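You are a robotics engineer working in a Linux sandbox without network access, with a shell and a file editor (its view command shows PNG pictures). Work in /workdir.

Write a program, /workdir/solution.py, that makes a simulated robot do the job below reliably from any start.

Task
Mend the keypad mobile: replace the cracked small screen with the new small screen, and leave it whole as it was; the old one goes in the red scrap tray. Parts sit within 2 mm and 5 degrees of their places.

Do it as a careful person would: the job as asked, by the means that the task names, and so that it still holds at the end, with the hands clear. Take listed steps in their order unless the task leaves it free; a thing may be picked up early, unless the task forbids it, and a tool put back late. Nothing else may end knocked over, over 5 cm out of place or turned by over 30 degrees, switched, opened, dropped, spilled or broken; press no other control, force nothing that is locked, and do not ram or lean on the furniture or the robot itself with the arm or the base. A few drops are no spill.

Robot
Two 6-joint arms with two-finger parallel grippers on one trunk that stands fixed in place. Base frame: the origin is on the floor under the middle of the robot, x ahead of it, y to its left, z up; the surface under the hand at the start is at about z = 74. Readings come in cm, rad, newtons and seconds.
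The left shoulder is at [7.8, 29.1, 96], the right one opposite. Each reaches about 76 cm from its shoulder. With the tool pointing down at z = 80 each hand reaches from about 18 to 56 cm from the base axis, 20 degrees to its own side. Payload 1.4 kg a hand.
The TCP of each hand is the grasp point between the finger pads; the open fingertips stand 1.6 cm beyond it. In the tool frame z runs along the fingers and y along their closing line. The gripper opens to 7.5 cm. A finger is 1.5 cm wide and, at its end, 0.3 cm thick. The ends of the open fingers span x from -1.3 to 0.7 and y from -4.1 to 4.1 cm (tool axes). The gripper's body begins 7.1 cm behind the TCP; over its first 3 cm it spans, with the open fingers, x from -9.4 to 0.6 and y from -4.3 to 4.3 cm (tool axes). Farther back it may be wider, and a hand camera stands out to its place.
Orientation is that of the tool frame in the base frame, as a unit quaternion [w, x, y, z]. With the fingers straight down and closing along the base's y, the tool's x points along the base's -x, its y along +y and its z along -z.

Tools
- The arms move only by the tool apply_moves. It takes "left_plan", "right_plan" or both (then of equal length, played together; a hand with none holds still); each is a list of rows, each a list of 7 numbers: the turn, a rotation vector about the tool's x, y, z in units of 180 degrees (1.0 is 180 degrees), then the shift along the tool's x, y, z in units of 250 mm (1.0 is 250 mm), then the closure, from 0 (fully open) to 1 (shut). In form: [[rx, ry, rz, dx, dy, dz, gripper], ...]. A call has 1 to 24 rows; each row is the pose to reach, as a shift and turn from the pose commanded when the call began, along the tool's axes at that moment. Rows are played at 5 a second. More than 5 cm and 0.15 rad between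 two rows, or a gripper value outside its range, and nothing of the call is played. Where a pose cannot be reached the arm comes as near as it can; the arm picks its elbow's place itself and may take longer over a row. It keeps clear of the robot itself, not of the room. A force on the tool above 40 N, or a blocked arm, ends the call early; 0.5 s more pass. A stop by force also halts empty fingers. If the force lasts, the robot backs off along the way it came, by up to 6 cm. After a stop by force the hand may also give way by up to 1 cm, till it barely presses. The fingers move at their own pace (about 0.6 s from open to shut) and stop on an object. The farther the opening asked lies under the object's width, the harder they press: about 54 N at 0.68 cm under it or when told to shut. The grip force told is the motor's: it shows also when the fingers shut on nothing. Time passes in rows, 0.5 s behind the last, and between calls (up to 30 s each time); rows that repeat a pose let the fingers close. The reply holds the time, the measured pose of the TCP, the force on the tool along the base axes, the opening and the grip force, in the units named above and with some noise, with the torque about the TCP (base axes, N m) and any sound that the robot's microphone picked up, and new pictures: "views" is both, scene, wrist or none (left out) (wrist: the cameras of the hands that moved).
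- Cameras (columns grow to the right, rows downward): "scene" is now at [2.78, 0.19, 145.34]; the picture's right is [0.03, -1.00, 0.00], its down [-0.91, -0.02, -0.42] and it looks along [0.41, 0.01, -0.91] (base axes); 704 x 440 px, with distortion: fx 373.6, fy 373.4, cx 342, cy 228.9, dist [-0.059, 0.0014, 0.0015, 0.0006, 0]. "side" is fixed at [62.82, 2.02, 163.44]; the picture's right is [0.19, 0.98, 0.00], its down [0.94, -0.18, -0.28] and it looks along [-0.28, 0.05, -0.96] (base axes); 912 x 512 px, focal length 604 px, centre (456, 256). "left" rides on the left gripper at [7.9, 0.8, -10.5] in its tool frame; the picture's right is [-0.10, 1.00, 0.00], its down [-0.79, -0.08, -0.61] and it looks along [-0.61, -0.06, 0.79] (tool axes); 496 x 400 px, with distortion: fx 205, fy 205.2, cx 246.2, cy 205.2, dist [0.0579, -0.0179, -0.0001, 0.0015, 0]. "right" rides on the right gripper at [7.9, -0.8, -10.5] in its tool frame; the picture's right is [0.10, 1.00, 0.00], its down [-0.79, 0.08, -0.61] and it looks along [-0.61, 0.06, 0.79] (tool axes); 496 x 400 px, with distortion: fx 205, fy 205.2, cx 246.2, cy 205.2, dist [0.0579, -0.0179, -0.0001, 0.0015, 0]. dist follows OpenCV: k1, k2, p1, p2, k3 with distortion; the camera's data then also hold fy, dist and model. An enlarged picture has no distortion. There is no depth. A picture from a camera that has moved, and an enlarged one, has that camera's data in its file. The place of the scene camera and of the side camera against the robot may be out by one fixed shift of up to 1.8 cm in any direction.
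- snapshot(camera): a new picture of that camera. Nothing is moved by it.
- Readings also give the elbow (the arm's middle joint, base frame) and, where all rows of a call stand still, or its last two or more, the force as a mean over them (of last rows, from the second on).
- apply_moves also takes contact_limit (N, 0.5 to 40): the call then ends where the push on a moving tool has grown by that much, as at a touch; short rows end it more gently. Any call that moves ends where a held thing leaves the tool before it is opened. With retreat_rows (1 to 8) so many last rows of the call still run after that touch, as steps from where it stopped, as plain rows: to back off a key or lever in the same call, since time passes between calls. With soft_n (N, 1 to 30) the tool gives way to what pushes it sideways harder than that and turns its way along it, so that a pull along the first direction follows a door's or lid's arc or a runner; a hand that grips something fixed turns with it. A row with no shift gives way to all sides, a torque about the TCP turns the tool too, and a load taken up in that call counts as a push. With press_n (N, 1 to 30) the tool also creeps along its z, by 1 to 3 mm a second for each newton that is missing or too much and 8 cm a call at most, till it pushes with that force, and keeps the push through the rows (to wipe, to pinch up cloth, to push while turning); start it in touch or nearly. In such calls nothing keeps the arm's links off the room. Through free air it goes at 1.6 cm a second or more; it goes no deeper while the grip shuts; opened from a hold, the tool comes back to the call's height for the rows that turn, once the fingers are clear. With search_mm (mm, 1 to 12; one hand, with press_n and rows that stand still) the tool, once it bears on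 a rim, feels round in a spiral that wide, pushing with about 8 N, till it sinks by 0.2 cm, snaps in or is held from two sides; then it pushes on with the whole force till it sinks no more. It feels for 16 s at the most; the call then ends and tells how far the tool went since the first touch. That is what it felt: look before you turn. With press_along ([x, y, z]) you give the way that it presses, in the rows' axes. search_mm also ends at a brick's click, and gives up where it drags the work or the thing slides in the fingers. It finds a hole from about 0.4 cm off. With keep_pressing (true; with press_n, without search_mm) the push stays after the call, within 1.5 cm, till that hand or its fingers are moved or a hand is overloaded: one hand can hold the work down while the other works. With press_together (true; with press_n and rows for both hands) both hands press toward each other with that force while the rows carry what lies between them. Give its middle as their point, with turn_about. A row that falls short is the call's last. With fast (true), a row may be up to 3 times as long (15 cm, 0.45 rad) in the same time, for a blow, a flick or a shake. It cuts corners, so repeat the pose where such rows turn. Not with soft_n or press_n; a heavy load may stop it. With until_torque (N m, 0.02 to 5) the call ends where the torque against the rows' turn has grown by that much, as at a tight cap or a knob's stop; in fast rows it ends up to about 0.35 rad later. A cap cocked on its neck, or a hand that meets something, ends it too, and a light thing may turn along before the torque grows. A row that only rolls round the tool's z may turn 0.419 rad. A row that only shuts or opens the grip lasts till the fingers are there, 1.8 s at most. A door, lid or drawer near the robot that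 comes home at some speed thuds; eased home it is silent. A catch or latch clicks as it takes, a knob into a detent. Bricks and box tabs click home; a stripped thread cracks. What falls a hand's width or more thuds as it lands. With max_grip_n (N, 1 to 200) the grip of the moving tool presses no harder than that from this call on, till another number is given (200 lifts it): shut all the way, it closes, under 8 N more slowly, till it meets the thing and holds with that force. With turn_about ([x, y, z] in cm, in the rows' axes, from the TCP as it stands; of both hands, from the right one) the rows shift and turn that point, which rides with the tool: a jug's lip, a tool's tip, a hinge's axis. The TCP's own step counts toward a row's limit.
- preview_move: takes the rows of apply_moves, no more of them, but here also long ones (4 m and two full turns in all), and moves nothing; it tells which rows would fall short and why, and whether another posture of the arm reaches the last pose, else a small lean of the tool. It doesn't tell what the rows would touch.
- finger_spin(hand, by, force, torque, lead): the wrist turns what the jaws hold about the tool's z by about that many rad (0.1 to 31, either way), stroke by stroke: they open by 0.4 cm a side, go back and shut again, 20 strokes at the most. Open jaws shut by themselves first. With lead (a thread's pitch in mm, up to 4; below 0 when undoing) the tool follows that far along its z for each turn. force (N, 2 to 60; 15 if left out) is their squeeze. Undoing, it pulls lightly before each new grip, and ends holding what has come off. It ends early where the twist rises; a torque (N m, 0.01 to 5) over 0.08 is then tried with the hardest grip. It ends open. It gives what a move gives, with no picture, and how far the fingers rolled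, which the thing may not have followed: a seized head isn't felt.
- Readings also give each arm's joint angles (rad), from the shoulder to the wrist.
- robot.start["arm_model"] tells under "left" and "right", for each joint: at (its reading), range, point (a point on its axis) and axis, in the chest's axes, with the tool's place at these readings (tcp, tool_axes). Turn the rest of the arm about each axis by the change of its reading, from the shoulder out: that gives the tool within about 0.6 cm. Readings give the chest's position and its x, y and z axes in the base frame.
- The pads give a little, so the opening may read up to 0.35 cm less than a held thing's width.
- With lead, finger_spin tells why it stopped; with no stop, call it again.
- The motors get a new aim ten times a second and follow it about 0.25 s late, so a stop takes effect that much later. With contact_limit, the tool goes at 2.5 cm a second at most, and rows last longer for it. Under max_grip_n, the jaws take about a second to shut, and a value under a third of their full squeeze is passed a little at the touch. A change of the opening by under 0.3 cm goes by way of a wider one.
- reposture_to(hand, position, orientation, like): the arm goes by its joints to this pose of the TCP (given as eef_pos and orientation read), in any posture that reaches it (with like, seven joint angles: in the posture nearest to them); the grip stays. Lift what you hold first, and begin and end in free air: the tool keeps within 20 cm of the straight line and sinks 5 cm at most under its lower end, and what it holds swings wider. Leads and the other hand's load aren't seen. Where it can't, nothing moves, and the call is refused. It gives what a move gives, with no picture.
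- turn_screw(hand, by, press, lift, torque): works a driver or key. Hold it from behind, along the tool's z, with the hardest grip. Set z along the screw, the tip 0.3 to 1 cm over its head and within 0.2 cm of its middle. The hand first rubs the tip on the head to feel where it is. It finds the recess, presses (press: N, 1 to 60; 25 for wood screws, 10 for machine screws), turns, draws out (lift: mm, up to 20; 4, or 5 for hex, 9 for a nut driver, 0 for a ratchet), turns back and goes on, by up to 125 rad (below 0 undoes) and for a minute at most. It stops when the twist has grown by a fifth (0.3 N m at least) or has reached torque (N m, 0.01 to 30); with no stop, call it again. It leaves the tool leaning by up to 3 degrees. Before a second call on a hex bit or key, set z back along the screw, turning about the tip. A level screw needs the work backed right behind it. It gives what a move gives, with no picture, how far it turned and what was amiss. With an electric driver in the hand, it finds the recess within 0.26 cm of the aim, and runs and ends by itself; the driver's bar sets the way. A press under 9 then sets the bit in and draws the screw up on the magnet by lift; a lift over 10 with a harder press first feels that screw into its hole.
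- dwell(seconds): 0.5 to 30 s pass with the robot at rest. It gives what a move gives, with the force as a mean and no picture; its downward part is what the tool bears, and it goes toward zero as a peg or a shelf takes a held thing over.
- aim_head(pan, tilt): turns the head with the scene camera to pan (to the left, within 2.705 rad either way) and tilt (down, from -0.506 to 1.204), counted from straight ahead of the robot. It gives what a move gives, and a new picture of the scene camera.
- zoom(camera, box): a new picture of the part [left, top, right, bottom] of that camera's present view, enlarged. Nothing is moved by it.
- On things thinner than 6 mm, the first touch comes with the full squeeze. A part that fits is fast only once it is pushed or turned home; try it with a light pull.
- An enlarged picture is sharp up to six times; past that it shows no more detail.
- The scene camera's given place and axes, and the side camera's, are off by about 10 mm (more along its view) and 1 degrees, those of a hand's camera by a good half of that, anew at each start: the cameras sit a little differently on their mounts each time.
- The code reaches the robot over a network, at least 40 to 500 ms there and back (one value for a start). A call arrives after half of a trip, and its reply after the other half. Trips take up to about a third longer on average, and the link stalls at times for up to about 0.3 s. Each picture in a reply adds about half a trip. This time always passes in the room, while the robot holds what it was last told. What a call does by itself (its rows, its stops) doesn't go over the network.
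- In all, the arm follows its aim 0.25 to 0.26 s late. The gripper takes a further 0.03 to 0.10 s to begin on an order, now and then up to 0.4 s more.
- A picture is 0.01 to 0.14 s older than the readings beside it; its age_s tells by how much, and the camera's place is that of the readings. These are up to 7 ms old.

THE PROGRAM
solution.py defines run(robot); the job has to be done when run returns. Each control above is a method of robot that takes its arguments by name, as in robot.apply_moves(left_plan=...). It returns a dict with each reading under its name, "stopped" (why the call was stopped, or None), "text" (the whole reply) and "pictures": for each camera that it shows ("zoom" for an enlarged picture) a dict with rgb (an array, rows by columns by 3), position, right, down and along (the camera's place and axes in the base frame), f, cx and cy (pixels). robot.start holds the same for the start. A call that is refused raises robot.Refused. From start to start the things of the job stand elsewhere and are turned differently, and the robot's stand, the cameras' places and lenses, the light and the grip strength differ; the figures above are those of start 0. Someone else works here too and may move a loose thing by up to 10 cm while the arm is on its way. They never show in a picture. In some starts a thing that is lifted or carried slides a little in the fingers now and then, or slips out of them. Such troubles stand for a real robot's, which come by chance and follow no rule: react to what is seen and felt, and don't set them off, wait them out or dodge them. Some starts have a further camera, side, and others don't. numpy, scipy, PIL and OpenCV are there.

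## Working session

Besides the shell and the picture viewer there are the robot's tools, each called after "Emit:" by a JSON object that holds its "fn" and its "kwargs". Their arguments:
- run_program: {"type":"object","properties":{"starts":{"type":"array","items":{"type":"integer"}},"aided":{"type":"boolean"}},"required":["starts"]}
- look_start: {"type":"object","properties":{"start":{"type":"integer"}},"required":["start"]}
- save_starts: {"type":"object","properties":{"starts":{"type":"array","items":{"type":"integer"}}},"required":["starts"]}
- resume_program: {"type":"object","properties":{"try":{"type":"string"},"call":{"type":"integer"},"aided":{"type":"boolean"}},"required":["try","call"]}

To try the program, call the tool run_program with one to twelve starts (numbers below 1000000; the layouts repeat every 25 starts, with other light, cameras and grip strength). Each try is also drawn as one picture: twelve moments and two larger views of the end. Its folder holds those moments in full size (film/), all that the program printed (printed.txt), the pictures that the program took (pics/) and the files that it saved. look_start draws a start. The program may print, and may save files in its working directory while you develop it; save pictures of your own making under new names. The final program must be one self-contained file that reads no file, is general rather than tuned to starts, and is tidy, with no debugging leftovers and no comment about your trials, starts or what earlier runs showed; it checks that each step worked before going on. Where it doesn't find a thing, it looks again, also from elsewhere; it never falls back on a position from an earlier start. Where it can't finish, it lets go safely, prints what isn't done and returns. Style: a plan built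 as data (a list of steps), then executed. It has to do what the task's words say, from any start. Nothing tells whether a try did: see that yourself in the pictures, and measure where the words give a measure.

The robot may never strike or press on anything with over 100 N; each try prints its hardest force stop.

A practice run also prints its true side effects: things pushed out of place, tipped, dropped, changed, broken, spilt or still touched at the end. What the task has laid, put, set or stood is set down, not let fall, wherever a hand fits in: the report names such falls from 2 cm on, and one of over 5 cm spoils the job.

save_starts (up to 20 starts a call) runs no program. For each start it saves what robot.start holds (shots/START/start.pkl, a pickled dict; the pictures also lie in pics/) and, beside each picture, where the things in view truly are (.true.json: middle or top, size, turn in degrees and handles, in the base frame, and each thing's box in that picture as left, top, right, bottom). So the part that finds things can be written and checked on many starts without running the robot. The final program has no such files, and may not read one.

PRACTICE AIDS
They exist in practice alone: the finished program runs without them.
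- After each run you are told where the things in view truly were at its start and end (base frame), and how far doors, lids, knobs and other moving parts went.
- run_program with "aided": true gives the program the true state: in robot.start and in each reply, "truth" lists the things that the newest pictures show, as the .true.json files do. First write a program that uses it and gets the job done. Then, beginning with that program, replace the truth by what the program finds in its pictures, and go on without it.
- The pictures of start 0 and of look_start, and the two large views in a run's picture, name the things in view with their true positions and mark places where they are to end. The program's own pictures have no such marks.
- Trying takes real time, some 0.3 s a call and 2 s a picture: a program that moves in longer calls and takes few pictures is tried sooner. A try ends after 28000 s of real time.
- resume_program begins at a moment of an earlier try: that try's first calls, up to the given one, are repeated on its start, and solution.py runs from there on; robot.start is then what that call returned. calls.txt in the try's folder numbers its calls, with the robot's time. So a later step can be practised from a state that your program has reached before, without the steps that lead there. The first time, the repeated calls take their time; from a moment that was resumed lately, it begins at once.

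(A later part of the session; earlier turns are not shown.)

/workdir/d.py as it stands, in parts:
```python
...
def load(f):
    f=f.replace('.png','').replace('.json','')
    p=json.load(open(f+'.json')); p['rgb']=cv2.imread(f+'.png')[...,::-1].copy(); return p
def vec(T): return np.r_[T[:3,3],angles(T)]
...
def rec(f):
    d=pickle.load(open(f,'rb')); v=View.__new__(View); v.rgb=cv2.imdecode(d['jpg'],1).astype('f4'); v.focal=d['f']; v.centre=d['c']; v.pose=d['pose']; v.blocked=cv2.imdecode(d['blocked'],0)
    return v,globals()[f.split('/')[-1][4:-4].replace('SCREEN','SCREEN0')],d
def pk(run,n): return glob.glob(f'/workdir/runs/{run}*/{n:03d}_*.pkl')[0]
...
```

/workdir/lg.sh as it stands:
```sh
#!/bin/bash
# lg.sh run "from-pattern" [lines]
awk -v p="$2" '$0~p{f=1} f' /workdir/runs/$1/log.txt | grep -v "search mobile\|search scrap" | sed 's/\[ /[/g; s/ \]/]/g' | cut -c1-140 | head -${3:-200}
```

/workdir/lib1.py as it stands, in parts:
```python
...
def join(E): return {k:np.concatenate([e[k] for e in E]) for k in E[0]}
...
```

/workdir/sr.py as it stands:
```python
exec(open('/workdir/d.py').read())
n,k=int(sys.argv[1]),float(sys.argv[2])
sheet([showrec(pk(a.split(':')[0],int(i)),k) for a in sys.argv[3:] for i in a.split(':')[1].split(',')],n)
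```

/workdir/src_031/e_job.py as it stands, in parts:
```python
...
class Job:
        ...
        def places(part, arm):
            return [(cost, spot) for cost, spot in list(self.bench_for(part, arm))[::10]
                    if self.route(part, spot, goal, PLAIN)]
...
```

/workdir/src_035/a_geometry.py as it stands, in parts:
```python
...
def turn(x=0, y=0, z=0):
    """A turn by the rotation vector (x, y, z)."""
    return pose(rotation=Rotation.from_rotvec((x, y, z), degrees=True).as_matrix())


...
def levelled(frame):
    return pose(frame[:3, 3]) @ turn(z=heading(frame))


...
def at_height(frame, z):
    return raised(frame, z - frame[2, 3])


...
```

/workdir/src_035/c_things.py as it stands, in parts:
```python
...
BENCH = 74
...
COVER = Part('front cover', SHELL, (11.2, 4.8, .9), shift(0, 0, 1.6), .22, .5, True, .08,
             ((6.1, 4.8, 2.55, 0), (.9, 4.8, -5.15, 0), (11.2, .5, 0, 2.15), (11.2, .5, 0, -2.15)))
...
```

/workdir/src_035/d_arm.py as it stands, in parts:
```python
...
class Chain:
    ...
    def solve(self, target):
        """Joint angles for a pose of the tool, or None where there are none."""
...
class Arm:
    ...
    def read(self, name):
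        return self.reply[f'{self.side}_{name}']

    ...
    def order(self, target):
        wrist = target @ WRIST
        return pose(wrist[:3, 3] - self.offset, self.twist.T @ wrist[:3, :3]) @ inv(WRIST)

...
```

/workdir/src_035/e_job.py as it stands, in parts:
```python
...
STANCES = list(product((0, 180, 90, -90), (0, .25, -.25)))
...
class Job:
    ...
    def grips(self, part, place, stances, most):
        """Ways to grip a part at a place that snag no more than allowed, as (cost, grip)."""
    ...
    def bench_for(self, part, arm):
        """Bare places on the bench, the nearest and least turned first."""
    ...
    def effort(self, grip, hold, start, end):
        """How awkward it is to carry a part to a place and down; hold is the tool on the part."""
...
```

Emit:
{"fn": "run_program", "kwargs": {"starts": [430,431,432,446]}}

```text
start 430: the program ran to its end; ended at 845 s after 348 calls; force stops 0; side effects: none; picture: runs/036_start430/film.png
truly, at the start (base frame, cm): keypad middle [47.2, 4.0, 76.2], turned -45.0 degrees; new small screen middle [33.1, 8.6, 75.2], turned -39.0 degrees; front cover middle [49.0, 5.9, 76.0], turned -45.0 degrees; cracked small screen middle [50.8, 7.7, 76.0], turned -45.0 degrees; scrap top [58.2, -3.3, 74.4], turned -45.0 degrees; charging port board middle [29.9, 24.2, 75.2], turned -48.0 degrees; earpiece middle [26.2, 20.6, 75.2], turned -42.0 degrees; fingerprint sensor plate middle [33.6, 27.9, 75.0], turned -47.0 degrees; parts mat middle [27.1, 27.1, 74.5], turned -45.0 degrees; vibration motor middle [22.7, 17.0, 75.2], turned -48.0 degrees; small main board middle [37.4, 31.7, 75.2], turned -43.0 degrees; parts mat middle [38.6, 15.5, 74.5], turned -39.0 degrees; twin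 camera middle [25.3, 31.2, 75.3], turned -49.0 degrees; loudspeaker middle [21.3, 27.2, 75.2], turned -42.0 degrees; compact battery middle [30.5, 36.4, 75.3], turned -47.0 degrees; slotted speaker mesh middle [17.3, 23.3, 75.1], turned -45.0 degrees
truly, at the end (base frame, cm): keypad middle [46.4, 3.7, 76.3], turned -26.0 degrees; new small screen middle [33.1, 8.6, 75.2], turned -39.0 degrees; screen clip middle [40.8, -1.4, 74.2], turned -37.0 degrees; front cover middle [45.0, -8.8, 74.5], turned -47.0 degrees; cracked small screen middle [56.1, 3.7, 74.7], turned -44.0 degrees; scrap top [58.2, -3.3, 74.4], turned -45.0 degrees; compact battery middle [30.5, 36.4, 75.3], turned -47.0 degrees; twin camera middle [25.3, 31.2, 75.3], turned -49.0 degrees; small main board middle [37.4, 31.7, 75.2], turned -43.0 degrees; fingerprint sensor plate middle [33.6, 27.9, 75.0], turned -47.0 degrees; parts mat middle [27.1, 27.1, 74.5], turned -45.0 degrees; charging port board middle [29.9, 24.2, 75.2], turned -48.0 degrees; loudspeaker middle [21.3, 27.2, 75.2], turned -42.0 degrees; earpiece middle [26.2, 20.6, 75.2], turned -42.0 degrees; slotted speaker mesh middle [17.3, 23.3, 75.1], turned -45.0 degrees; vibration motor middle [22.7, 17.0, 75.2], turned -48.0 degrees
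Trouble: test drop
Trouble: test drop
Trouble: test drop
Trouble: stopped in row 7 (left hand): the arm was blocked; the commanded pose is now the measured one
Trouble: stopped in row 7 (left hand): the arm was blocked; the commanded pose is now the measured one
Trouble: the cracked screen or its place is out of reach
Trouble: stopped in row 8 (left hand): the arm was blocked; the commanded pose is now the measured one
Trouble: stopped in row 3 (left hand): the arm was blocked; the commanded pose is now the measured one
Not done: put the cracked screen in the scrap tray; put in the new screen; click on the screen clip; click on the front cover

start 431: the program ran to its end; ended at 1615 s after 687 calls; force stops 0; side effects: none; picture: runs/036_start431/film.png
truly, at the start (base frame, cm): keypad middle [47.2, 4.0, 76.2], turned -45.0 degrees; new small screen middle [33.3, 9.2, 75.2], turned -40.0 degrees; front cover middle [49.0, 5.9, 76.0], turned -45.0 degrees; cracked small screen middle [50.8, 7.7, 76.0], turned -45.0 degrees; scrap top [58.2, -3.3, 74.4], turned -45.0 degrees; earpiece middle [26.2, 20.6, 75.2], turned -42.0 degrees; vibration motor middle [22.7, 17.0, 75.2], turned -48.0 degrees; charging port board middle [29.9, 24.2, 75.2], turned -48.0 degrees; parts mat middle [39.0, 15.9, 74.5], turned -40.0 degrees; fingerprint sensor plate middle [33.6, 27.9, 75.0], turned -47.0 degrees; parts mat middle [27.1, 27.1, 74.5], turned -45.0 degrees; slotted speaker mesh middle [17.3, 23.3, 75.1], turned -45.0 degrees; loudspeaker middle [21.3, 27.2, 75.2], turned -42.0 degrees; twin camera middle [25.3, 31.2, 75.3], turned -49.0 degrees; small main board middle [37.4, 31.7, 75.2], turned -43.0 degrees; compact battery middle [30.5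, 36.4, 75.3], turned -47.0 degrees
truly, at the end (base frame, cm): keypad middle [47.2, 4.0, 76.2], turned -46.0 degrees; new small screen middle [50.8, 7.7, 76.0], turned -45.0 degrees; screen clip middle [50.8, 7.7, 76.1], turned -45.0 degrees; front cover middle [49.0, 5.9, 76.0], turned -45.0 degrees; cracked small screen middle [58.3, -3.5, 74.6], turned -55.0 degrees; scrap top [58.4, -3.4, 74.4], turned -45.0 degrees; compact battery middle [30.5, 36.4, 75.3], turned -47.0 degrees; twin camera middle [25.3, 31.2, 75.3], turned -49.0 degrees; fingerprint sensor plate middle [33.6, 27.9, 75.0], turned -47.0 degrees; small main board middle [37.4, 31.7, 75.2], turned -43.0 degrees; charging port board middle [29.9, 24.2, 75.2], turned -48.0 degrees; parts mat middle [27.1, 27.1, 74.5], turned -45.0 degrees; loudspeaker middle [21.3, 27.2, 75.2], turned -42.0 degrees; earpiece middle [26.2, 20.6, 75.2], turned -42.0 degrees; slotted speaker mesh middle [17.3, 23.3, 75.1], turned -45.0 degrees; vibration motor middle [22.7, 17.0, 75.2], turned -48.0 degrees
Trouble: test drop
Trouble: test drop
Trouble: test drop
Trouble: test drop
Trouble: test drop
Trouble: test drop

start 432: the program ran to its end; ended at 1446 s after 635 calls; force stops 0; side effects: none; picture: runs/036_start432/film.png
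truly, at the start (base frame, cm): keypad middle [46.2, -5.5, 76.2], turned -90.0 degrees; new small screen middle [34.0, 7.3, 75.2], turned -85.0 degrees; front cover middle [48.8, -5.5, 76.0], turned -90.0 degrees; cracked small screen middle [51.4, -5.5, 76.0], turned -90.0 degrees; scrap top [48.8, -18.5, 74.4], turned -90.0 degrees; red scrap tray middle [48.8, -18.5, 75.1], turned -90.0 degrees; vibration motor middle [38.1, 21.0, 75.2], turned -93.0 degrees; parts mat middle [42.7, 8.1, 74.5], turned -85.0 degrees; earpiece middle [43.1, 21.0, 75.2], turned -87.0 degrees; slotted speaker mesh middle [38.7, 29.2, 75.1], turned -90.0 degrees; charging port board middle [48.3, 21.0, 75.2], turned -93.0 degrees; loudspeaker middle [44.3, 29.2, 75.2], turned -87.0 degrees; parts mat middle [48.3, 25.0, 74.5], turned -90.0 degrees; fingerprint sensor plate middle [53.5, 21.0, 75.0], turned -92.0 degrees; leaflet middle [74.8, -15.4, 87.3], turned -96.0 degrees; twin camera middle [49.9, 29.2, 75.3], turned -94.0 degrees
truly, at the end (base frame, cm): keypad middle [46.2, -5.5, 76.2], turned -90.0 degrees; new small screen middle [51.4, -5.5, 76.0], turned -90.0 degrees; screen clip middle [51.4, -5.5, 76.1], turned -90.0 degrees; front cover middle [48.8, -5.5, 76.0], turned -90.0 degrees; cracked small screen middle [48.9, -18.7, 74.6], turned -91.0 degrees; scrap top [48.8, -18.5, 74.4], turned -90.0 degrees; slotted speaker mesh middle [38.7, 29.2, 75.1], turned -90.0 degrees; vibration motor middle [38.1, 21.0, 75.2], turned -93.0 degrees; loudspeaker middle [44.3, 29.2, 75.2], turned -87.0 degrees; earpiece middle [43.1, 21.0, 75.2], turned -87.0 degrees; twin camera middle [49.9, 29.2, 75.3], turned -94.0 degrees; parts mat middle [48.3, 25.0, 74.5], turned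 -90.0 degrees; charging port board middle [48.3, 21.0, 75.2], turned -93.0 degrees; red scrap tray middle [48.8, -18.5, 75.1], turned -90.0 degrees; fingerprint sensor plate middle [53.5, 21.0, 75.0], turned -92.0 degrees; compact battery middle [57.3, 29.2, 75.3], turned -92.0 degrees
Trouble: test drop
Trouble: test drop
Trouble: test drop
Trouble: test drop
Trouble: test drop
Trouble: stopped in row 17 (right hand): the held thing left the tool; the commanded pose is now the measured one
Trouble: test drop

start 446: the program ran to its end; ended at 768 s after 302 calls; force stops 0; side effects: kp cover is still touched; picture: runs/036_start446/film.png
truly, at the start (base frame, cm): keypad middle [46.2, -5.5, 76.2], turned -90.0 degrees; new small screen middle [34.0, 9.3, 75.2], turned -97.0 degrees; front cover middle [48.8, -5.5, 76.0], turned -90.0 degrees; cracked small screen middle [51.4, -5.5, 76.0], turned -90.0 degrees; scrap top [48.8, -18.5, 74.4], turned -90.0 degrees; vibration motor middle [38.1, 21.0, 75.2], turned -93.0 degrees; parts mat middle [42.7, 8.2, 74.5], turned -97.0 degrees; earpiece middle [43.1, 21.0, 75.2], turned -87.0 degrees; slotted speaker mesh middle [38.7, 29.2, 75.1], turned -90.0 degrees; charging port board middle [48.3, 21.0, 75.2], turned -93.0 degrees; loudspeaker middle [44.3, 29.2, 75.2], turned -87.0 degrees; red scrap tray middle [48.8, -18.5, 75.1], turned -90.0 degrees; parts mat middle [48.3, 25.0, 74.5], turned -90.0 degrees; fingerprint sensor plate middle [53.5, 21.0, 75.0], turned -92.0 degrees; twin camera middle [49.9, 29.2, 75.3], turned -94.0 degrees; small main board middle [58.9, 21.0, 75.2], turned -88.0 degrees
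truly, at the end (base frame, cm): keypad middle [46.2, -5.5, 76.2], turned -90.0 degrees; new small screen middle [34.0, 9.3, 75.2], turned -97.0 degrees; screen clip middle [51.4, -5.5, 76.1], turned -90.0 degrees; front cover middle [28.8, 36.5, 99.0], turned -91.0 degrees; cracked small screen middle [51.4, -5.5, 76.0], turned -90.0 degrees; scrap top [48.8, -18.5, 74.4], turned -90.0 degrees; slotted speaker mesh middle [38.7, 29.2, 75.1], turned -90.0 degrees; loudspeaker middle [44.3, 29.2, 75.2], turned -87.0 degrees; vibration motor middle [38.1, 21.0, 75.2], turned -93.0 degrees; earpiece middle [43.1, 21.0, 75.2], turned -87.0 degrees; twin camera middle [49.9, 29.2, 75.3], turned -94.0 degrees; red scrap tray middle [48.8, -18.5, 75.1], turned -90.0 degrees; parts mat middle [48.3, 25.0, 74.5], turned -90.0 degrees; charging port board middle [48.3, 21.0, 75.2], turned -93.0 degrees; fingerprint sensor plate middle [53.5, 21.0, 75.0], turned -92.0 degrees; compact battery middle [57.3, 29.2, 75.3], turned -92.0 degrees
Trouble: test drop
Trouble: there is no place in reach for the front cover
Trouble: there is no place in reach for the front cover
Trouble: there is no place in reach for the front cover
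Trouble: there is no place in reach for the front cover
Trouble: the front cover was not found
Trouble: the front cover was not found
Not done: take off the front cover; take off the screen clip; put the cracked screen in the scrap tray; put in the new screen; click on the screen clip; click on the front cover
```

```bash
cd /workdir && ./lg.sh 036_start446 "==== take off the front" 60 | grep -v "^rest"; echo; ./lg.sh 036_start430 "==== put the cracked" 150 | grep -v "^rest"
```

```text
==== take off the front cover
grip front cover right (0, 0) 7 True
#18 #19 align 0.83 [0. 0.11 0. 0.15 -0.09 0.16]
#20 align 0.92 [0.05 -0.01 -0.01 0.04 -0.16 -0.]
#21 seated front cover 0.99 [0. -0. 0.01 0.08 0.03 0.06]
settle [-0.06 0.03 -0.11]
#22 align 0.93 [-0.04 0.03 0.03 0.01 -0.02 0.06]
#23 seated front cover 0.98 [-0. -0. 0.01 0.07 0.02 0.09]
settle [-0.08 -0.02 -0.1]
settle [0.06 0.05 0.09]
settle [-0.04 -0.04 -0.06]
settle [-0.03 -0.01 -0.04]
shut -0.09 28.3 [-0.03 0.01 -0.04] [0.01 0. 0.03]
heard pop
lift 2.2 1.83 [0.3, -0.4, 0.1] 4.71
#24 #25 held front cover 0.98 0.59 0.6 [0. -0.01 -0.02 0. -0.38 0.09]
DROP ('front cover', 'bench_for') [-8.68 0.27 4.28 0. 0. 0.04]
TROUBLE test drop
grip front cover right (0, 0) 0 True
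mount [0.58 0.42 -1.08 -0.47 0.81 0.15] 0.99
#31 #32 align 0.77 [-0.72 0.19 -0.04 -0.17 -0.13 0.14]
bias [-1.59 -2.31 0.07] [-1.23 -1.78 1.31]
grip front cover right (0, 0) 0 True
#33 #34 see front cover 0.4 [1.41 -0.23 1.3 -0.98 -3.52 -2.91]
#35 search front cover False 1 0.33 [44.71 -8.4 75.22 0.02 0.07 0.01]
#36 search front cover False 7 0.98 [39.28 -8.36 75.43 -0.63 -11.68 -1.27]
#37 search front cover False 1 0.97 [39.29 -8.35 75.4 -0.41 -12.14 -1.24]
grip front cover left (0, 0) 21 True
mount [-0.58 -0.25 -0.29 -0.17 0.13 0.45] 0.98
#38 #39 align 0.69 [-0.49 -0.28 0.46 -2.67 -0.22 -0.91]
bias [-0.97 -3.33 -0.41] [2.67 0.26 0.91]
grip front cover left (0, 0) 0 True
#40 #41 see front cover 0.98 [-0.14 -0.25 -0.22 0.62 -1.2 0.31]
#42 see front cover 0.99 [-0.08 -0.08 0.05 -0.34 -0.07 0.01]
settle [0.02 0.01 0.01]
#43 see front cover 0.99 [0.03 0.05 -0. -0.11 0.07 -0.07]
settle [-0.06 0.04 -0.08]
settle [-0.01 -0.03 0.01]
shut -0.09 27.9 [-0.01 0.03 0.01] [0.04 -0.03 0.]
lift 2.2 1.79 [0.1, 0.3, -0.1] 4.71
#44 #45 held front cover 0.99 0.58 0.58 [0.05 -0.02 0.03 -0.01 0.08 0.23]
TROUBLE there is no place in reach for the front cover
TROUBLE there is no place in reach for the front cover
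TROUBLE there is no place in reach for the front cover
TROUBLE there is no place in reach for the front cover
grip front cover right (0, -0.25) 0 True

==== put the cracked screen in the scrap tray
grip cracked screen left (180, 0) 0 True
#80 #81 align 0.79 [0.26 0.26 0.2 0.36 -0.76 -0.21]
#82 align 0.87 [-0.06 -0.15 0.06 0.04 0.12 -0.32]
#83 seated cracked screen 0.97 [-0. -0. -0.01 0.11 -0.2 0.18]
settle [-0.01 -0.09 0.06]
#84 align 0.85 [-0.03 -0.03 0.01 0.18 -0.09 -0.12]
#85 seated cracked screen 0.98 [0.01 0. -0.01 -0.13 -0.05 0.29]
settle [-0.02 -0.02 -0.05]
shut -0.1 19.0 [0.03 -0. -0.05] [-0.02 -0.02 0.07]
lift 2.2 1.94 [3.4, -1.7, -0.2] 3.3
#86 #87 held cracked screen 0.95 0.65 0.65 [-0.05 0.03 -0.01 0.13 -0.17 0.13]
DROP ('cracked screen', 'tray_for') [2.11 -2.16 4.37 -4.57 -0.92 0.04]
TROUBLE test drop
grip cracked screen right (0, 0) 28 True
#93 #94 align 0.84 [-0.17 0.18 -0.02 -0.12 0.1 0.2]
#95 #96 see cracked screen 0.4 [-1.17 1.82 1.11 0.5 1.28 0.32]
#97 search cracked screen False 1 0.12 [46.07 4.48 73.76 0.02 -0.12 45.29]
#98 search cracked screen False 7 0.78 [54.43 4.14 74.48 18.33 7.49 46.26]
#99 search cracked screen False 1 0.92 [54.41 4.15 74.52 18.52 7.33 46.32]
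grip cracked screen left (-90, -0.25) 42 True
mount [-0.69 -1.03 -0.06 -0.02 0.19 -0.43] 0.98
#100 #101 align 0.86 [-0.2 -0.15 -0.02 -0.48 1.01 0.35]
bias [-3.08 0.29 0.34] [-2.62 -3.59 -0.52]
grip cracked screen left (-90, -0.25) 42 True
#102 #103 see cracked screen 0.85 [-0.39 -0.34 -0.04 0.09 0.29 0.1]
#104 see cracked screen 0.33 [0. -0.72 -0.78 -0.72 0.24 0.49]
grip cracked screen left (-90, -0.25) 42 True
TROUBLE stopped in row 7 (left hand): the arm was blocked; the commanded pose is now the measured one
grip cracked screen left (-90, -0.25) 42 True
mount [-0.68 -1.04 -0.06 -0.04 0.23 -0.42] 0.98
#110 #111 align 0.85 [0.13 -0.06 0. -0.33 -0.1 0.03]
bias [-3.06 0.15 0.35] [-2.46 -3.29 -0.55]
grip cracked screen left (-90, -0.25) 42 True
#112 #113 see cracked screen 0.67 [-0.06 0.06 -0.15 0.39 0.09 -0.03]
#114 search cracked screen False 1 0.11 [45.07 2.98 74.67 0.41 -0.36 -44.43]
#115 search cracked screen False 7 0.52 [54.31 3.64 74.21 17.41 7.5 45.99]
#116 search cracked screen False 1 0.79 [54.25 3.71 74.25 18.6 7.76 46.51]
#117 search cracked screen True 7 0.98 [54.15 4.03 74.68 18.54 7.86 46.17]
#118 search cracked screen True 1 0.98 [54.1 4.03 74.73 18.57 7.96 46.18]
grip cracked screen left (-90, -0.25) 42 True
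#119 #120 see cracked screen 0.85 [0.08 -0.4 -0.31 0.13 0.03 0.56]
#121 see cracked screen 0.04 [0.85 1.4 0.18 -1.31 0.43 -3.48]
grip cracked screen left (-90, -0.25) 42 True
TROUBLE stopped in row 7 (left hand): the arm was blocked; the commanded pose is now the measured one
grip cracked screen left (-90, -0.25) 42 True
mount [-0.69 -1.02 -0.06 -0.01 0.17 -0.42] 0.97
#127 #128 align 0.85 [-0.19 0.09 0.02 -0.06 0.07 0.11]
bias [-2.85 0.18 0.33] [-2.38 -3.29 -0.65]
grip cracked screen left (-90, -0.25) 42 True
#129 #130 see cracked screen 0.82 [-0.05 -0.19 0.05 0.18 -0.22 -0.32]
#131 see cracked screen 0.59 [0.1 -0.99 -0.31 1.28 0.3 -0.21]
settle [-0.38 0.05 1.67]
settle [-0.41 0.24 1.21]
settle [-0.29 0.19 1.42]
settle [-0.28 0.16 1.63]
settle [-0.44 0.34 1.48]
settle [-0.5 0.36 0.98]
settle [-0.43 0.29 1.06]
settle [-0.16 0.18 1.62]
#132 see cracked screen 0.02 [0.95 -0.28 -0.07 -1.07 -0.61 1.21]
TROUBLE the cracked screen or its place is out of reach
TROUBLE stopped in row 8 (left hand): the arm was blocked; the commanded pose is now the measured one
TROUBLE stopped in row 3 (left hand): the arm was blocked; the commanded pose is now the measured one
```

```bash
cd /workdir && ls runs/036_start430/film; python3 sr.py 3 1.1 036_start430:103,104,121,130,131,132
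```

```text
00_0s.png
01_45s.png
02_73s.png
03_109s.png
04_146s.png
05_219s.png
06_279s.png
07_382s.png
08_480s.png
09_656s.png
10_763s.png
11_845s.png
```

View /workdir/v/a.png

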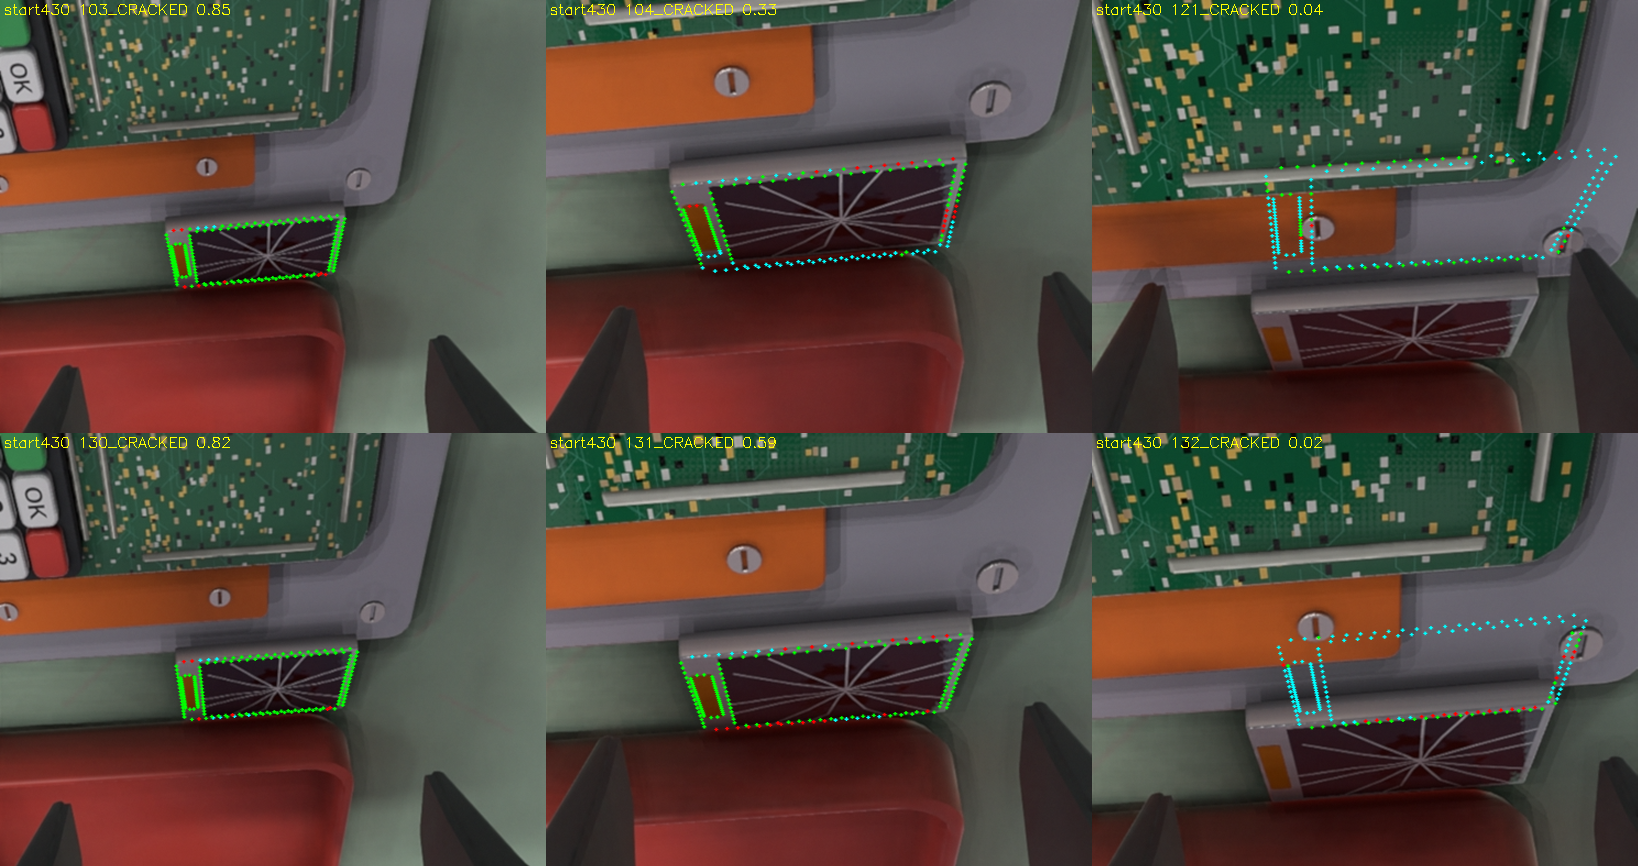

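View /workdir/runs/036_start430/film.png

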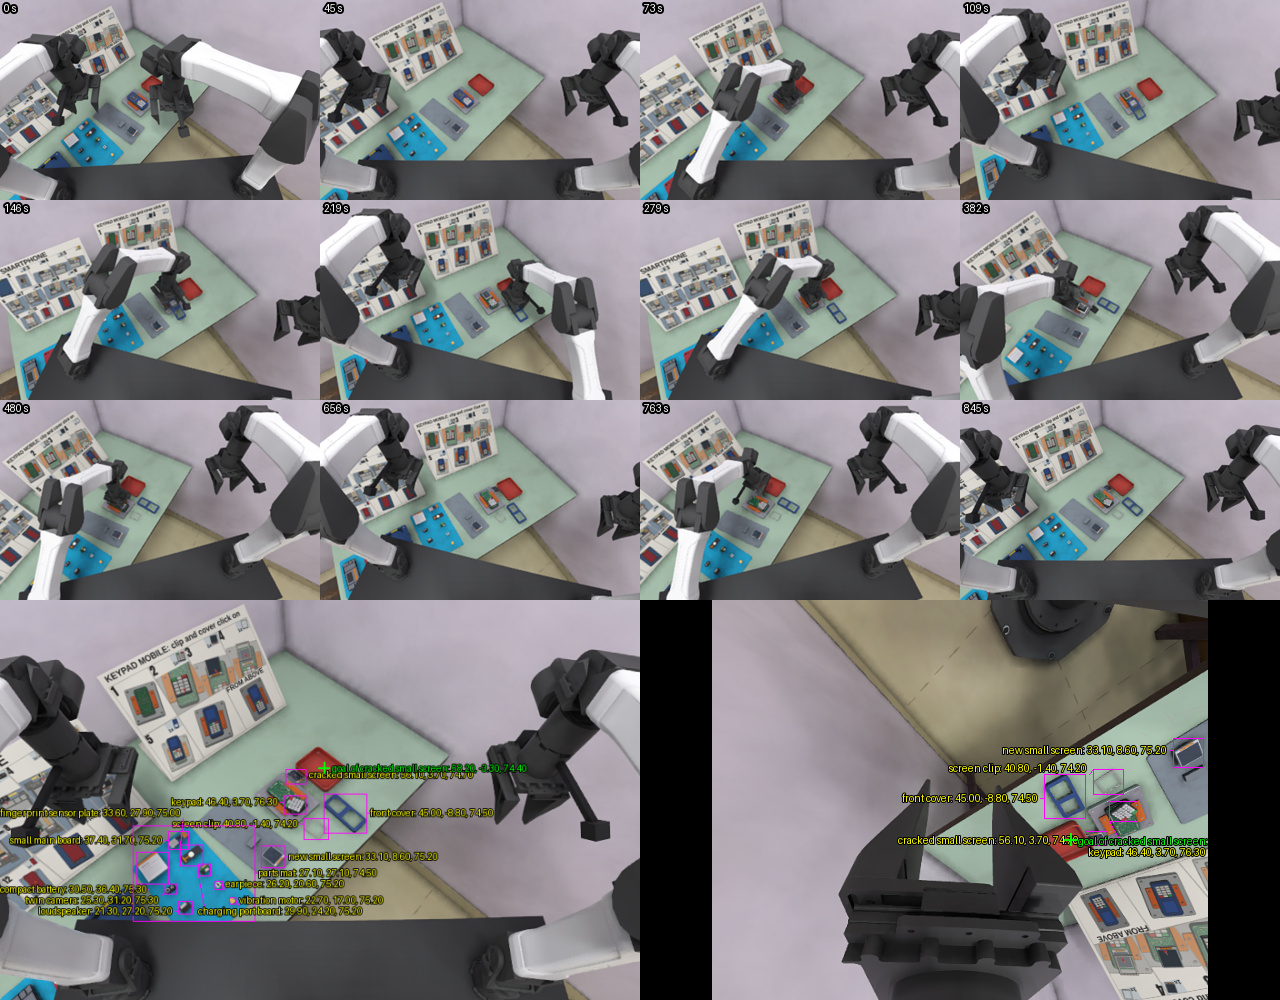

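```bash
cd /workdir && awk '$2>385 && $2<480' runs/036_start430/calls.txt | tr '\n' ';'; cat > solution.py <<'EOF'
def run(robot):
    print('\n'.join(l for l in robot.start['text'].splitlines() if not l.startswith(('right','chest','head'))))
EOF
```

```text
167 387.1 s dwell;168 387.2 s zoom;169 390.5 s apply_moves;170 391.6 s dwell;171 391.8 s zoom;172 393.7 s apply_moves;173 399.1 s apply_moves;174 400.2 s dwell;175 400.3 s zoom;176 406.6 s apply_moves;177 412.0 s apply_moves;178 413.3 s apply_moves;179 416.3 s apply_moves;180 417.4 s dwell;181 417.5 s zoom;182 424.2 s apply_moves;183 425.4 s dwell;184 425.5 s zoom;185 430.2 s apply_moves;186 431.4 s dwell;187 432.2 s apply_moves;188 433.0 s apply_moves;189 433.8 s apply_moves;190 434.6 s apply_moves;191 435.5 s apply_moves;192 436.3 s apply_moves;193 437.1 s apply_moves;194 437.9 s apply_moves;195 438.7 s apply_moves;196 440.1 s apply_moves;197 441.4 s apply_moves;198 443.2 s apply_moves;199 444.4 s apply_moves;200 445.5 s dwell;201 445.6 s zoom;202 448.6 s apply_moves;203 450.1 s reposture_to;204 450.2 s zoom;205 454.7 s reposture_to;206 456.0 s apply_moves;207 457.1 s dwell;208 457.2 s zoom;209 460.8 s apply_moves;210 462.0 s dwell;211 463.1 s dwell;212 463.2 s zoom;213 465.2 s apply_moves;214 470.6 s apply_moves;215 471.9 s dwell;216 472.0 s zoom;217 478.5 s apply_moves;218 479.7 s apply_moves;
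```

```bash
cd /workdir && awk '$2>500' runs/036_start430/calls.txt | sed 's/apply_moves/m/; s/ s / /; s/reposture_to/JUMP/; s/dwell/d/; s/zoom/z/' | tr '\n' ';'
```

```text
232 507.1 z;233 515.6 z;234 517.8 z;235 520.0 z;236 524.1 JUMP;237 525.5 m;238 526.6 d;239 526.8 z;240 529.9 d;241 530.1 z;242 533.0 d;243 533.1 z;244 537.1 d;245 537.2 z;246 547.5 d;247 547.7 z;248 552.8 JUMP;249 554.4 JUMP;250 555.8 m;251 556.0 z;252 557.7 d;253 557.8 z;254 565.5 JUMP;255 566.9 m;256 568.0 d;257 568.1 z;258 571.8 m;259 572.9 d;260 574.0 d;261 575.1 d;262 575.2 z;263 580.8 m;264 582.3 m;265 583.6 JUMP;266 584.8 aim_head;267 585.0 z;268 592.6 z;269 601.0 z;270 603.8 z;271 606.5 z;272 609.8 JUMP;273 611.4 m;274 611.6 z;275 613.3 d;276 613.4 z;277 620.2 JUMP;278 621.6 m;279 622.7 d;280 622.8 z;281 625.8 d;282 625.9 z;283 630.3 d;284 630.4 z;285 640.7 d;286 641.8 d;287 642.0 z;288 645.3 JUMP;289 645.4 z;290 656.2 z;291 662.1 JUMP;292 663.4 m;293 664.5 d;294 664.6 z;295 668.0 m;296 669.1 d;297 670.3 d;298 671.4 d;299 672.5 d;300 673.6 d;301 673.7 z;302 678.7 m;303 680.1 m;304 681.4 JUMP;305 682.8 aim_head;306 683.0 z;307 689.8 z;308 697.5 z;309 699.8 z;310 702.1 z;311 705.9 JUMP;312 707.3 m;313 707.5 z;314 709.3 d;315 710.4 d;316 710.5 z;317 717.9 JUMP;318 719.6 m;319 720.7 d;320 720.8 z;321 724.7 m;322 725.8 d;323 727.0 d;324 728.1 d;325 728.2 z;326 730.0 m;327 735.4 m;328 740.9 m;329 746.5 m;330 751.9 m;331 757.3 m;332 762.8 m;333 768.2 m;334 773.6 m;335 774.8 d;336 774.9 z;337 807.7 m;338 809.6 m;339 810.9 m;340 812.1 JUMP;341 813.4 aim_head;342 813.6 z;343 819.6 z;344 825.7 z;345 831.6 z;346 836.7 z;347 842.9 z;348 845.0 z;
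```

```bash
cd /workdir && cat > solution.py <<'EOF'
import cv2
def show(r): print('\n'.join(l for l in r['text'].splitlines() if not l.startswith(('right','chest','head'))),'\n')
def run(robot):
    show(robot.start)
    for i in range(3): show(robot.dwell(seconds=.5))
    r=robot.zoom(camera='scene',box=[200,60,552,280]); cv2.imwrite('probe.png',r['pictures']['zoom']['rgb'][...,::-1])
    r=robot.snapshot(camera='left'); cv2.imwrite('probe2.png',r['pictures']['left']['rgb'][...,::-1])
EOF
```

```text
(no output)
```

Emit:
{"fn": "resume_program", "kwargs": {"try": "runs/036_start430", "call": 258}}

```text
start 430: the program ran to its end; ended at 573 s after 5 calls; force stops 0; side effects: none; picture: runs/037_start430/film.png
truly, at the start (base frame, cm): keypad middle [47.2, 4.0, 76.2], turned -45.0 degrees; new small screen middle [33.1, 8.6, 75.2], turned -39.0 degrees; front cover middle [49.0, 5.9, 76.0], turned -45.0 degrees; cracked small screen middle [50.8, 7.7, 76.0], turned -45.0 degrees; scrap top [58.2, -3.3, 74.4], turned -45.0 degrees; charging port board middle [29.9, 24.2, 75.2], turned -48.0 degrees; earpiece middle [26.2, 20.6, 75.2], turned -42.0 degrees; fingerprint sensor plate middle [33.6, 27.9, 75.0], turned -47.0 degrees; parts mat middle [27.1, 27.1, 74.5], turned -45.0 degrees; vibration motor middle [22.7, 17.0, 75.2], turned -48.0 degrees; small main board middle [37.4, 31.7, 75.2], turned -43.0 degrees; parts mat middle [38.6, 15.5, 74.5], turned -39.0 degrees; twin camera middle [25.3, 31.2, 75.3], turned -49.0 degrees; loudspeaker middle [21.3, 27.2, 75.2], turned -42.0 degrees; compact battery middle [30.5, 36.4, 75.3], turned -47.0 degrees; slotted speaker mesh middle [17.3, 23.3, 75.1], turned -45.0 degrees
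truly, at the end (base frame, cm): keypad middle [47.1, 4.0, 76.2], turned -45.0 degrees; new small screen middle [33.1, 8.6, 75.2], turned -39.0 degrees; screen clip middle [40.8, -1.2, 74.2], turned -38.0 degrees; front cover middle [45.1, -8.8, 74.5], turned -47.0 degrees; cracked small screen middle [56.3, 3.8, 74.7], turned -45.0 degrees; scrap top [58.2, -3.3, 74.4], turned -45.0 degrees; red scrap tray middle [58.2, -3.3, 75.1], turned -45.0 degrees; parts mat middle [38.6, 15.5, 74.5], turned -39.0 degrees; fingerprint sensor plate middle [33.6, 27.9, 75.0], turned -47.0 degrees; charging port board middle [29.9, 24.2, 75.2], turned -48.0 degrees; small main board middle [37.4, 31.7, 75.2], turned -43.0 degrees; earpiece middle [26.2, 20.6, 75.2], turned -42.0 degrees; leaflet middle [76.2, 28.7, 87.3], turned -46.0 degrees; vibration motor middle [22.7, 17.0, 75.2], turned -48.0 degrees; parts mat middle [27.1, 27.1, 74.5], turned -45.0 degrees; twin camera middle [25.3, 31.2, 75.3], turned -49.0 degrees
t: 569.5
left_eef_pos: [55.78, 4.82, 78.42]
left_orientation: [0.137, 0.36, 0.921, -0.057]
left_force: [-0.9, 1.3, -0.6]
left_ft_torque: [0.05, 0.04, 0.03]
left_opening: 5.65
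left_grip_force: 0.2
left_joint angles: [0.463, 1.386, 0.0, 0.353, 1.119, 1.484, -0.269]
left_elbow: [31.02, 17.33, 100.72]
left joints allow a turn about the tool's z of: [1.745, -0.873] 

t: 570.6
left_eef_pos: [55.2, 5.09, 77.65]
left_orientation: [0.122, 0.36, 0.923, -0.056]
left_force: [1.2, -0.7, -0.4]
left_mean force: [2.55, -1.05, -0.89]
left_ft_torque: [0.03, 0.0, 0.0]
left_opening: 5.65
left_grip_force: 0.0
left_joint angles: [0.463, 1.398, 0.0, 0.356, 1.134, 1.484, -0.269]
left_elbow: [31.1, 17.28, 100.58] 

t: 571.7
left_eef_pos: [55.72, 4.85, 77.42]
left_orientation: [0.132, 0.36, 0.922, -0.057]
left_force: [3.4, -1.6, -0.7]
left_mean force: [2.38, -1.02, -1.06]
left_ft_torque: [0.01, 0.02, -0.02]
left_opening: 5.65
left_grip_force: 0.0
left_joint angles: [0.463, 1.407, 0.0, 0.347, 1.112, 1.482, -0.269]
left_elbow: [31.29, 17.46, 100.2] 

t: 572.8
left_eef_pos: [55.73, 4.83, 77.41]
left_orientation: [0.133, 0.36, 0.922, -0.056]
left_force: [2.1, -0.5, -1.1]
left_mean force: [2.81, -1.07, -1.06]
left_ft_torque: [0.02, 0.01, -0.03]
left_opening: 5.65
left_grip_force: 0.1
left_joint angles: [0.463, 1.407, 0.0, 0.347, 1.11, 1.482, -0.269]
left_elbow: [31.29, 17.46, 100.2]
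```

```bash
cd /workdir && cat > t4.py <<'EOF'
exec(open('/workdir/d.py').read())
def log(*a): pass
def dump(*a,**k): pass
class R: pass
def mk(n):
    r=R(); r.start=pickle.load(open(f'shots/{n}/start.pkl','rb')); return r
def job(run,nh,upto,bias):
    j=Job(mk(18)); j.holder=rec(pk(run,nh))[2]['guess']
    last=lambda k:[f for f in sorted(glob.glob(f'runs/{run}/*_{k}.pkl')) if int(f.split('/')[-1][:3])<upto][-1]
    j.tray=at_height(levelled(rec(last('TRAY'))[2]['r'][1]),BENCH)
    b=pickle.load(open(last('bare'),'rb'))['room']
    def clearance(point):
        x,y=np.round((point[:2]-j.holder[:2,3])/.25+160).astype(int).clip(0,320); return b[y,x]
    j.clearance=clearance; j.room=b
    for a,(o,t) in zip(j.arms,bias): a.offset=np.array(o); a.twist=turn(*t)[:3,:3]; a.calibrated=True
    return j
if __name__=='__main__':
  j=job('036_start446',38,46,[([-.97,-3.33,-.41],[2.67,.26,.91]),([-1.59,-2.31,.07],[-1.23,-1.78,1.31])])
  P=rec(pk('036_start446',43))[2]['r'][1]; j.places[COVER]=P; print(vec(P),vec(j.holder))
  for c,g in sorted(j.grips(COVER,P,STANCES,.25),key=itemgetter(0))[:400]:
    e=j.effort(g,g.hold,P,P)
    if g.stance[1]==0 and g.stance[0]==0:
        sp=list(j.bench_for(COVER,g.arm)); n=sum(j.effort(g,g.hold,P,p)<np.inf for _,p in sp[::5]) if e<np.inf else None
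        print(round(c),g.arm.side,g.stance,g.pitch,round(e,1),len(sp),n, g.arm.chain.solve(g.arm.order(P@g.hold)))
  cv2.imwrite('v/a.png',(j.room*40).clip(0,255).astype('u1'))
EOF
python3 t4.py
```

```text
[ 39.136  -8.625  75.193  -0.277 -13.346  -0.975] [47.975 -8.545 74.     0.     0.     0.845]
0 left (0, 0) 0 0 102 0 [0.802 0.978 1.192 0.766 1.701 0.761]
0 right (0, 0) 0 0 102 16 [0.6   0.741 1.659 0.569 1.676 0.633]
5 left (0, 0) -7 1.2 102 0 [0.77  1.087 0.979 0.956 1.613 0.737]
5 right (0, 0) -7 0 102 16 [0.569 0.827 1.498 0.742 1.602 0.609]
5 left (0, 0) 7 0 102 1 [0.836 0.892 1.365 0.595 1.795 0.779]
5 right (0, 0) 7 0 102 16 [0.633 0.667 1.805 0.403 1.757 0.651]
9 left (0, 0) -14 13.4 102 0 [0.741 1.249 0.67  1.194 1.53  0.708]
9 right (0, 0) -14 0 102 16 [0.542 0.93  1.317 0.921 1.532 0.582]
9 left (0, 0) 14 0 102 2 [0.872 0.828 1.512 0.432 1.893 0.79 ]
9 right (0, 0) 14 0 102 14 [0.669 0.61  1.937 0.236 1.843 0.664]
14 left (0, 0) -21 inf 102 None None
14 right (0, 0) -21 0 102 16 [0.518 1.053 1.106 1.113 1.469 0.55 ]
14 left (0, 0) 21 0 102 7 [0.91  0.782 1.64  0.272 1.995 0.794]
14 right (0, 0) 21 0.0 102 14 [0.707 0.571 2.057 0.066 1.933 0.669]
19 left (0, 0) -28 inf 102 None None
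19 right (0, 0) -28 inf 102 None [0.497 1.21  0.837 1.334 1.411 0.515]
19 left (0, 0) 28 inf 102 None [0.948 0.753 1.751 0.109 2.099 0.787]
19 right (0, 0) 28 inf 102 None [ 0.747  0.552  2.166 -0.113  2.028  0.666]
23 left (0, 0) -35 inf 102 None None
23 right (0, 0) -35 inf 102 None None
23 left (0, 0) 35 inf 102 None [ 0.986  0.744  1.849 -0.062  2.206  0.768]
23 right (0, 0) 35 inf 102 None [ 0.787  0.556  2.262 -0.306  2.125  0.651]
28 left (0, 0) 42 inf 102 None [ 1.022  0.755  1.931 -0.247  2.311  0.732]
28 right (0, 0) 42 inf 102 None [ 0.827  0.587  2.344 -0.516  2.222  0.621]
```

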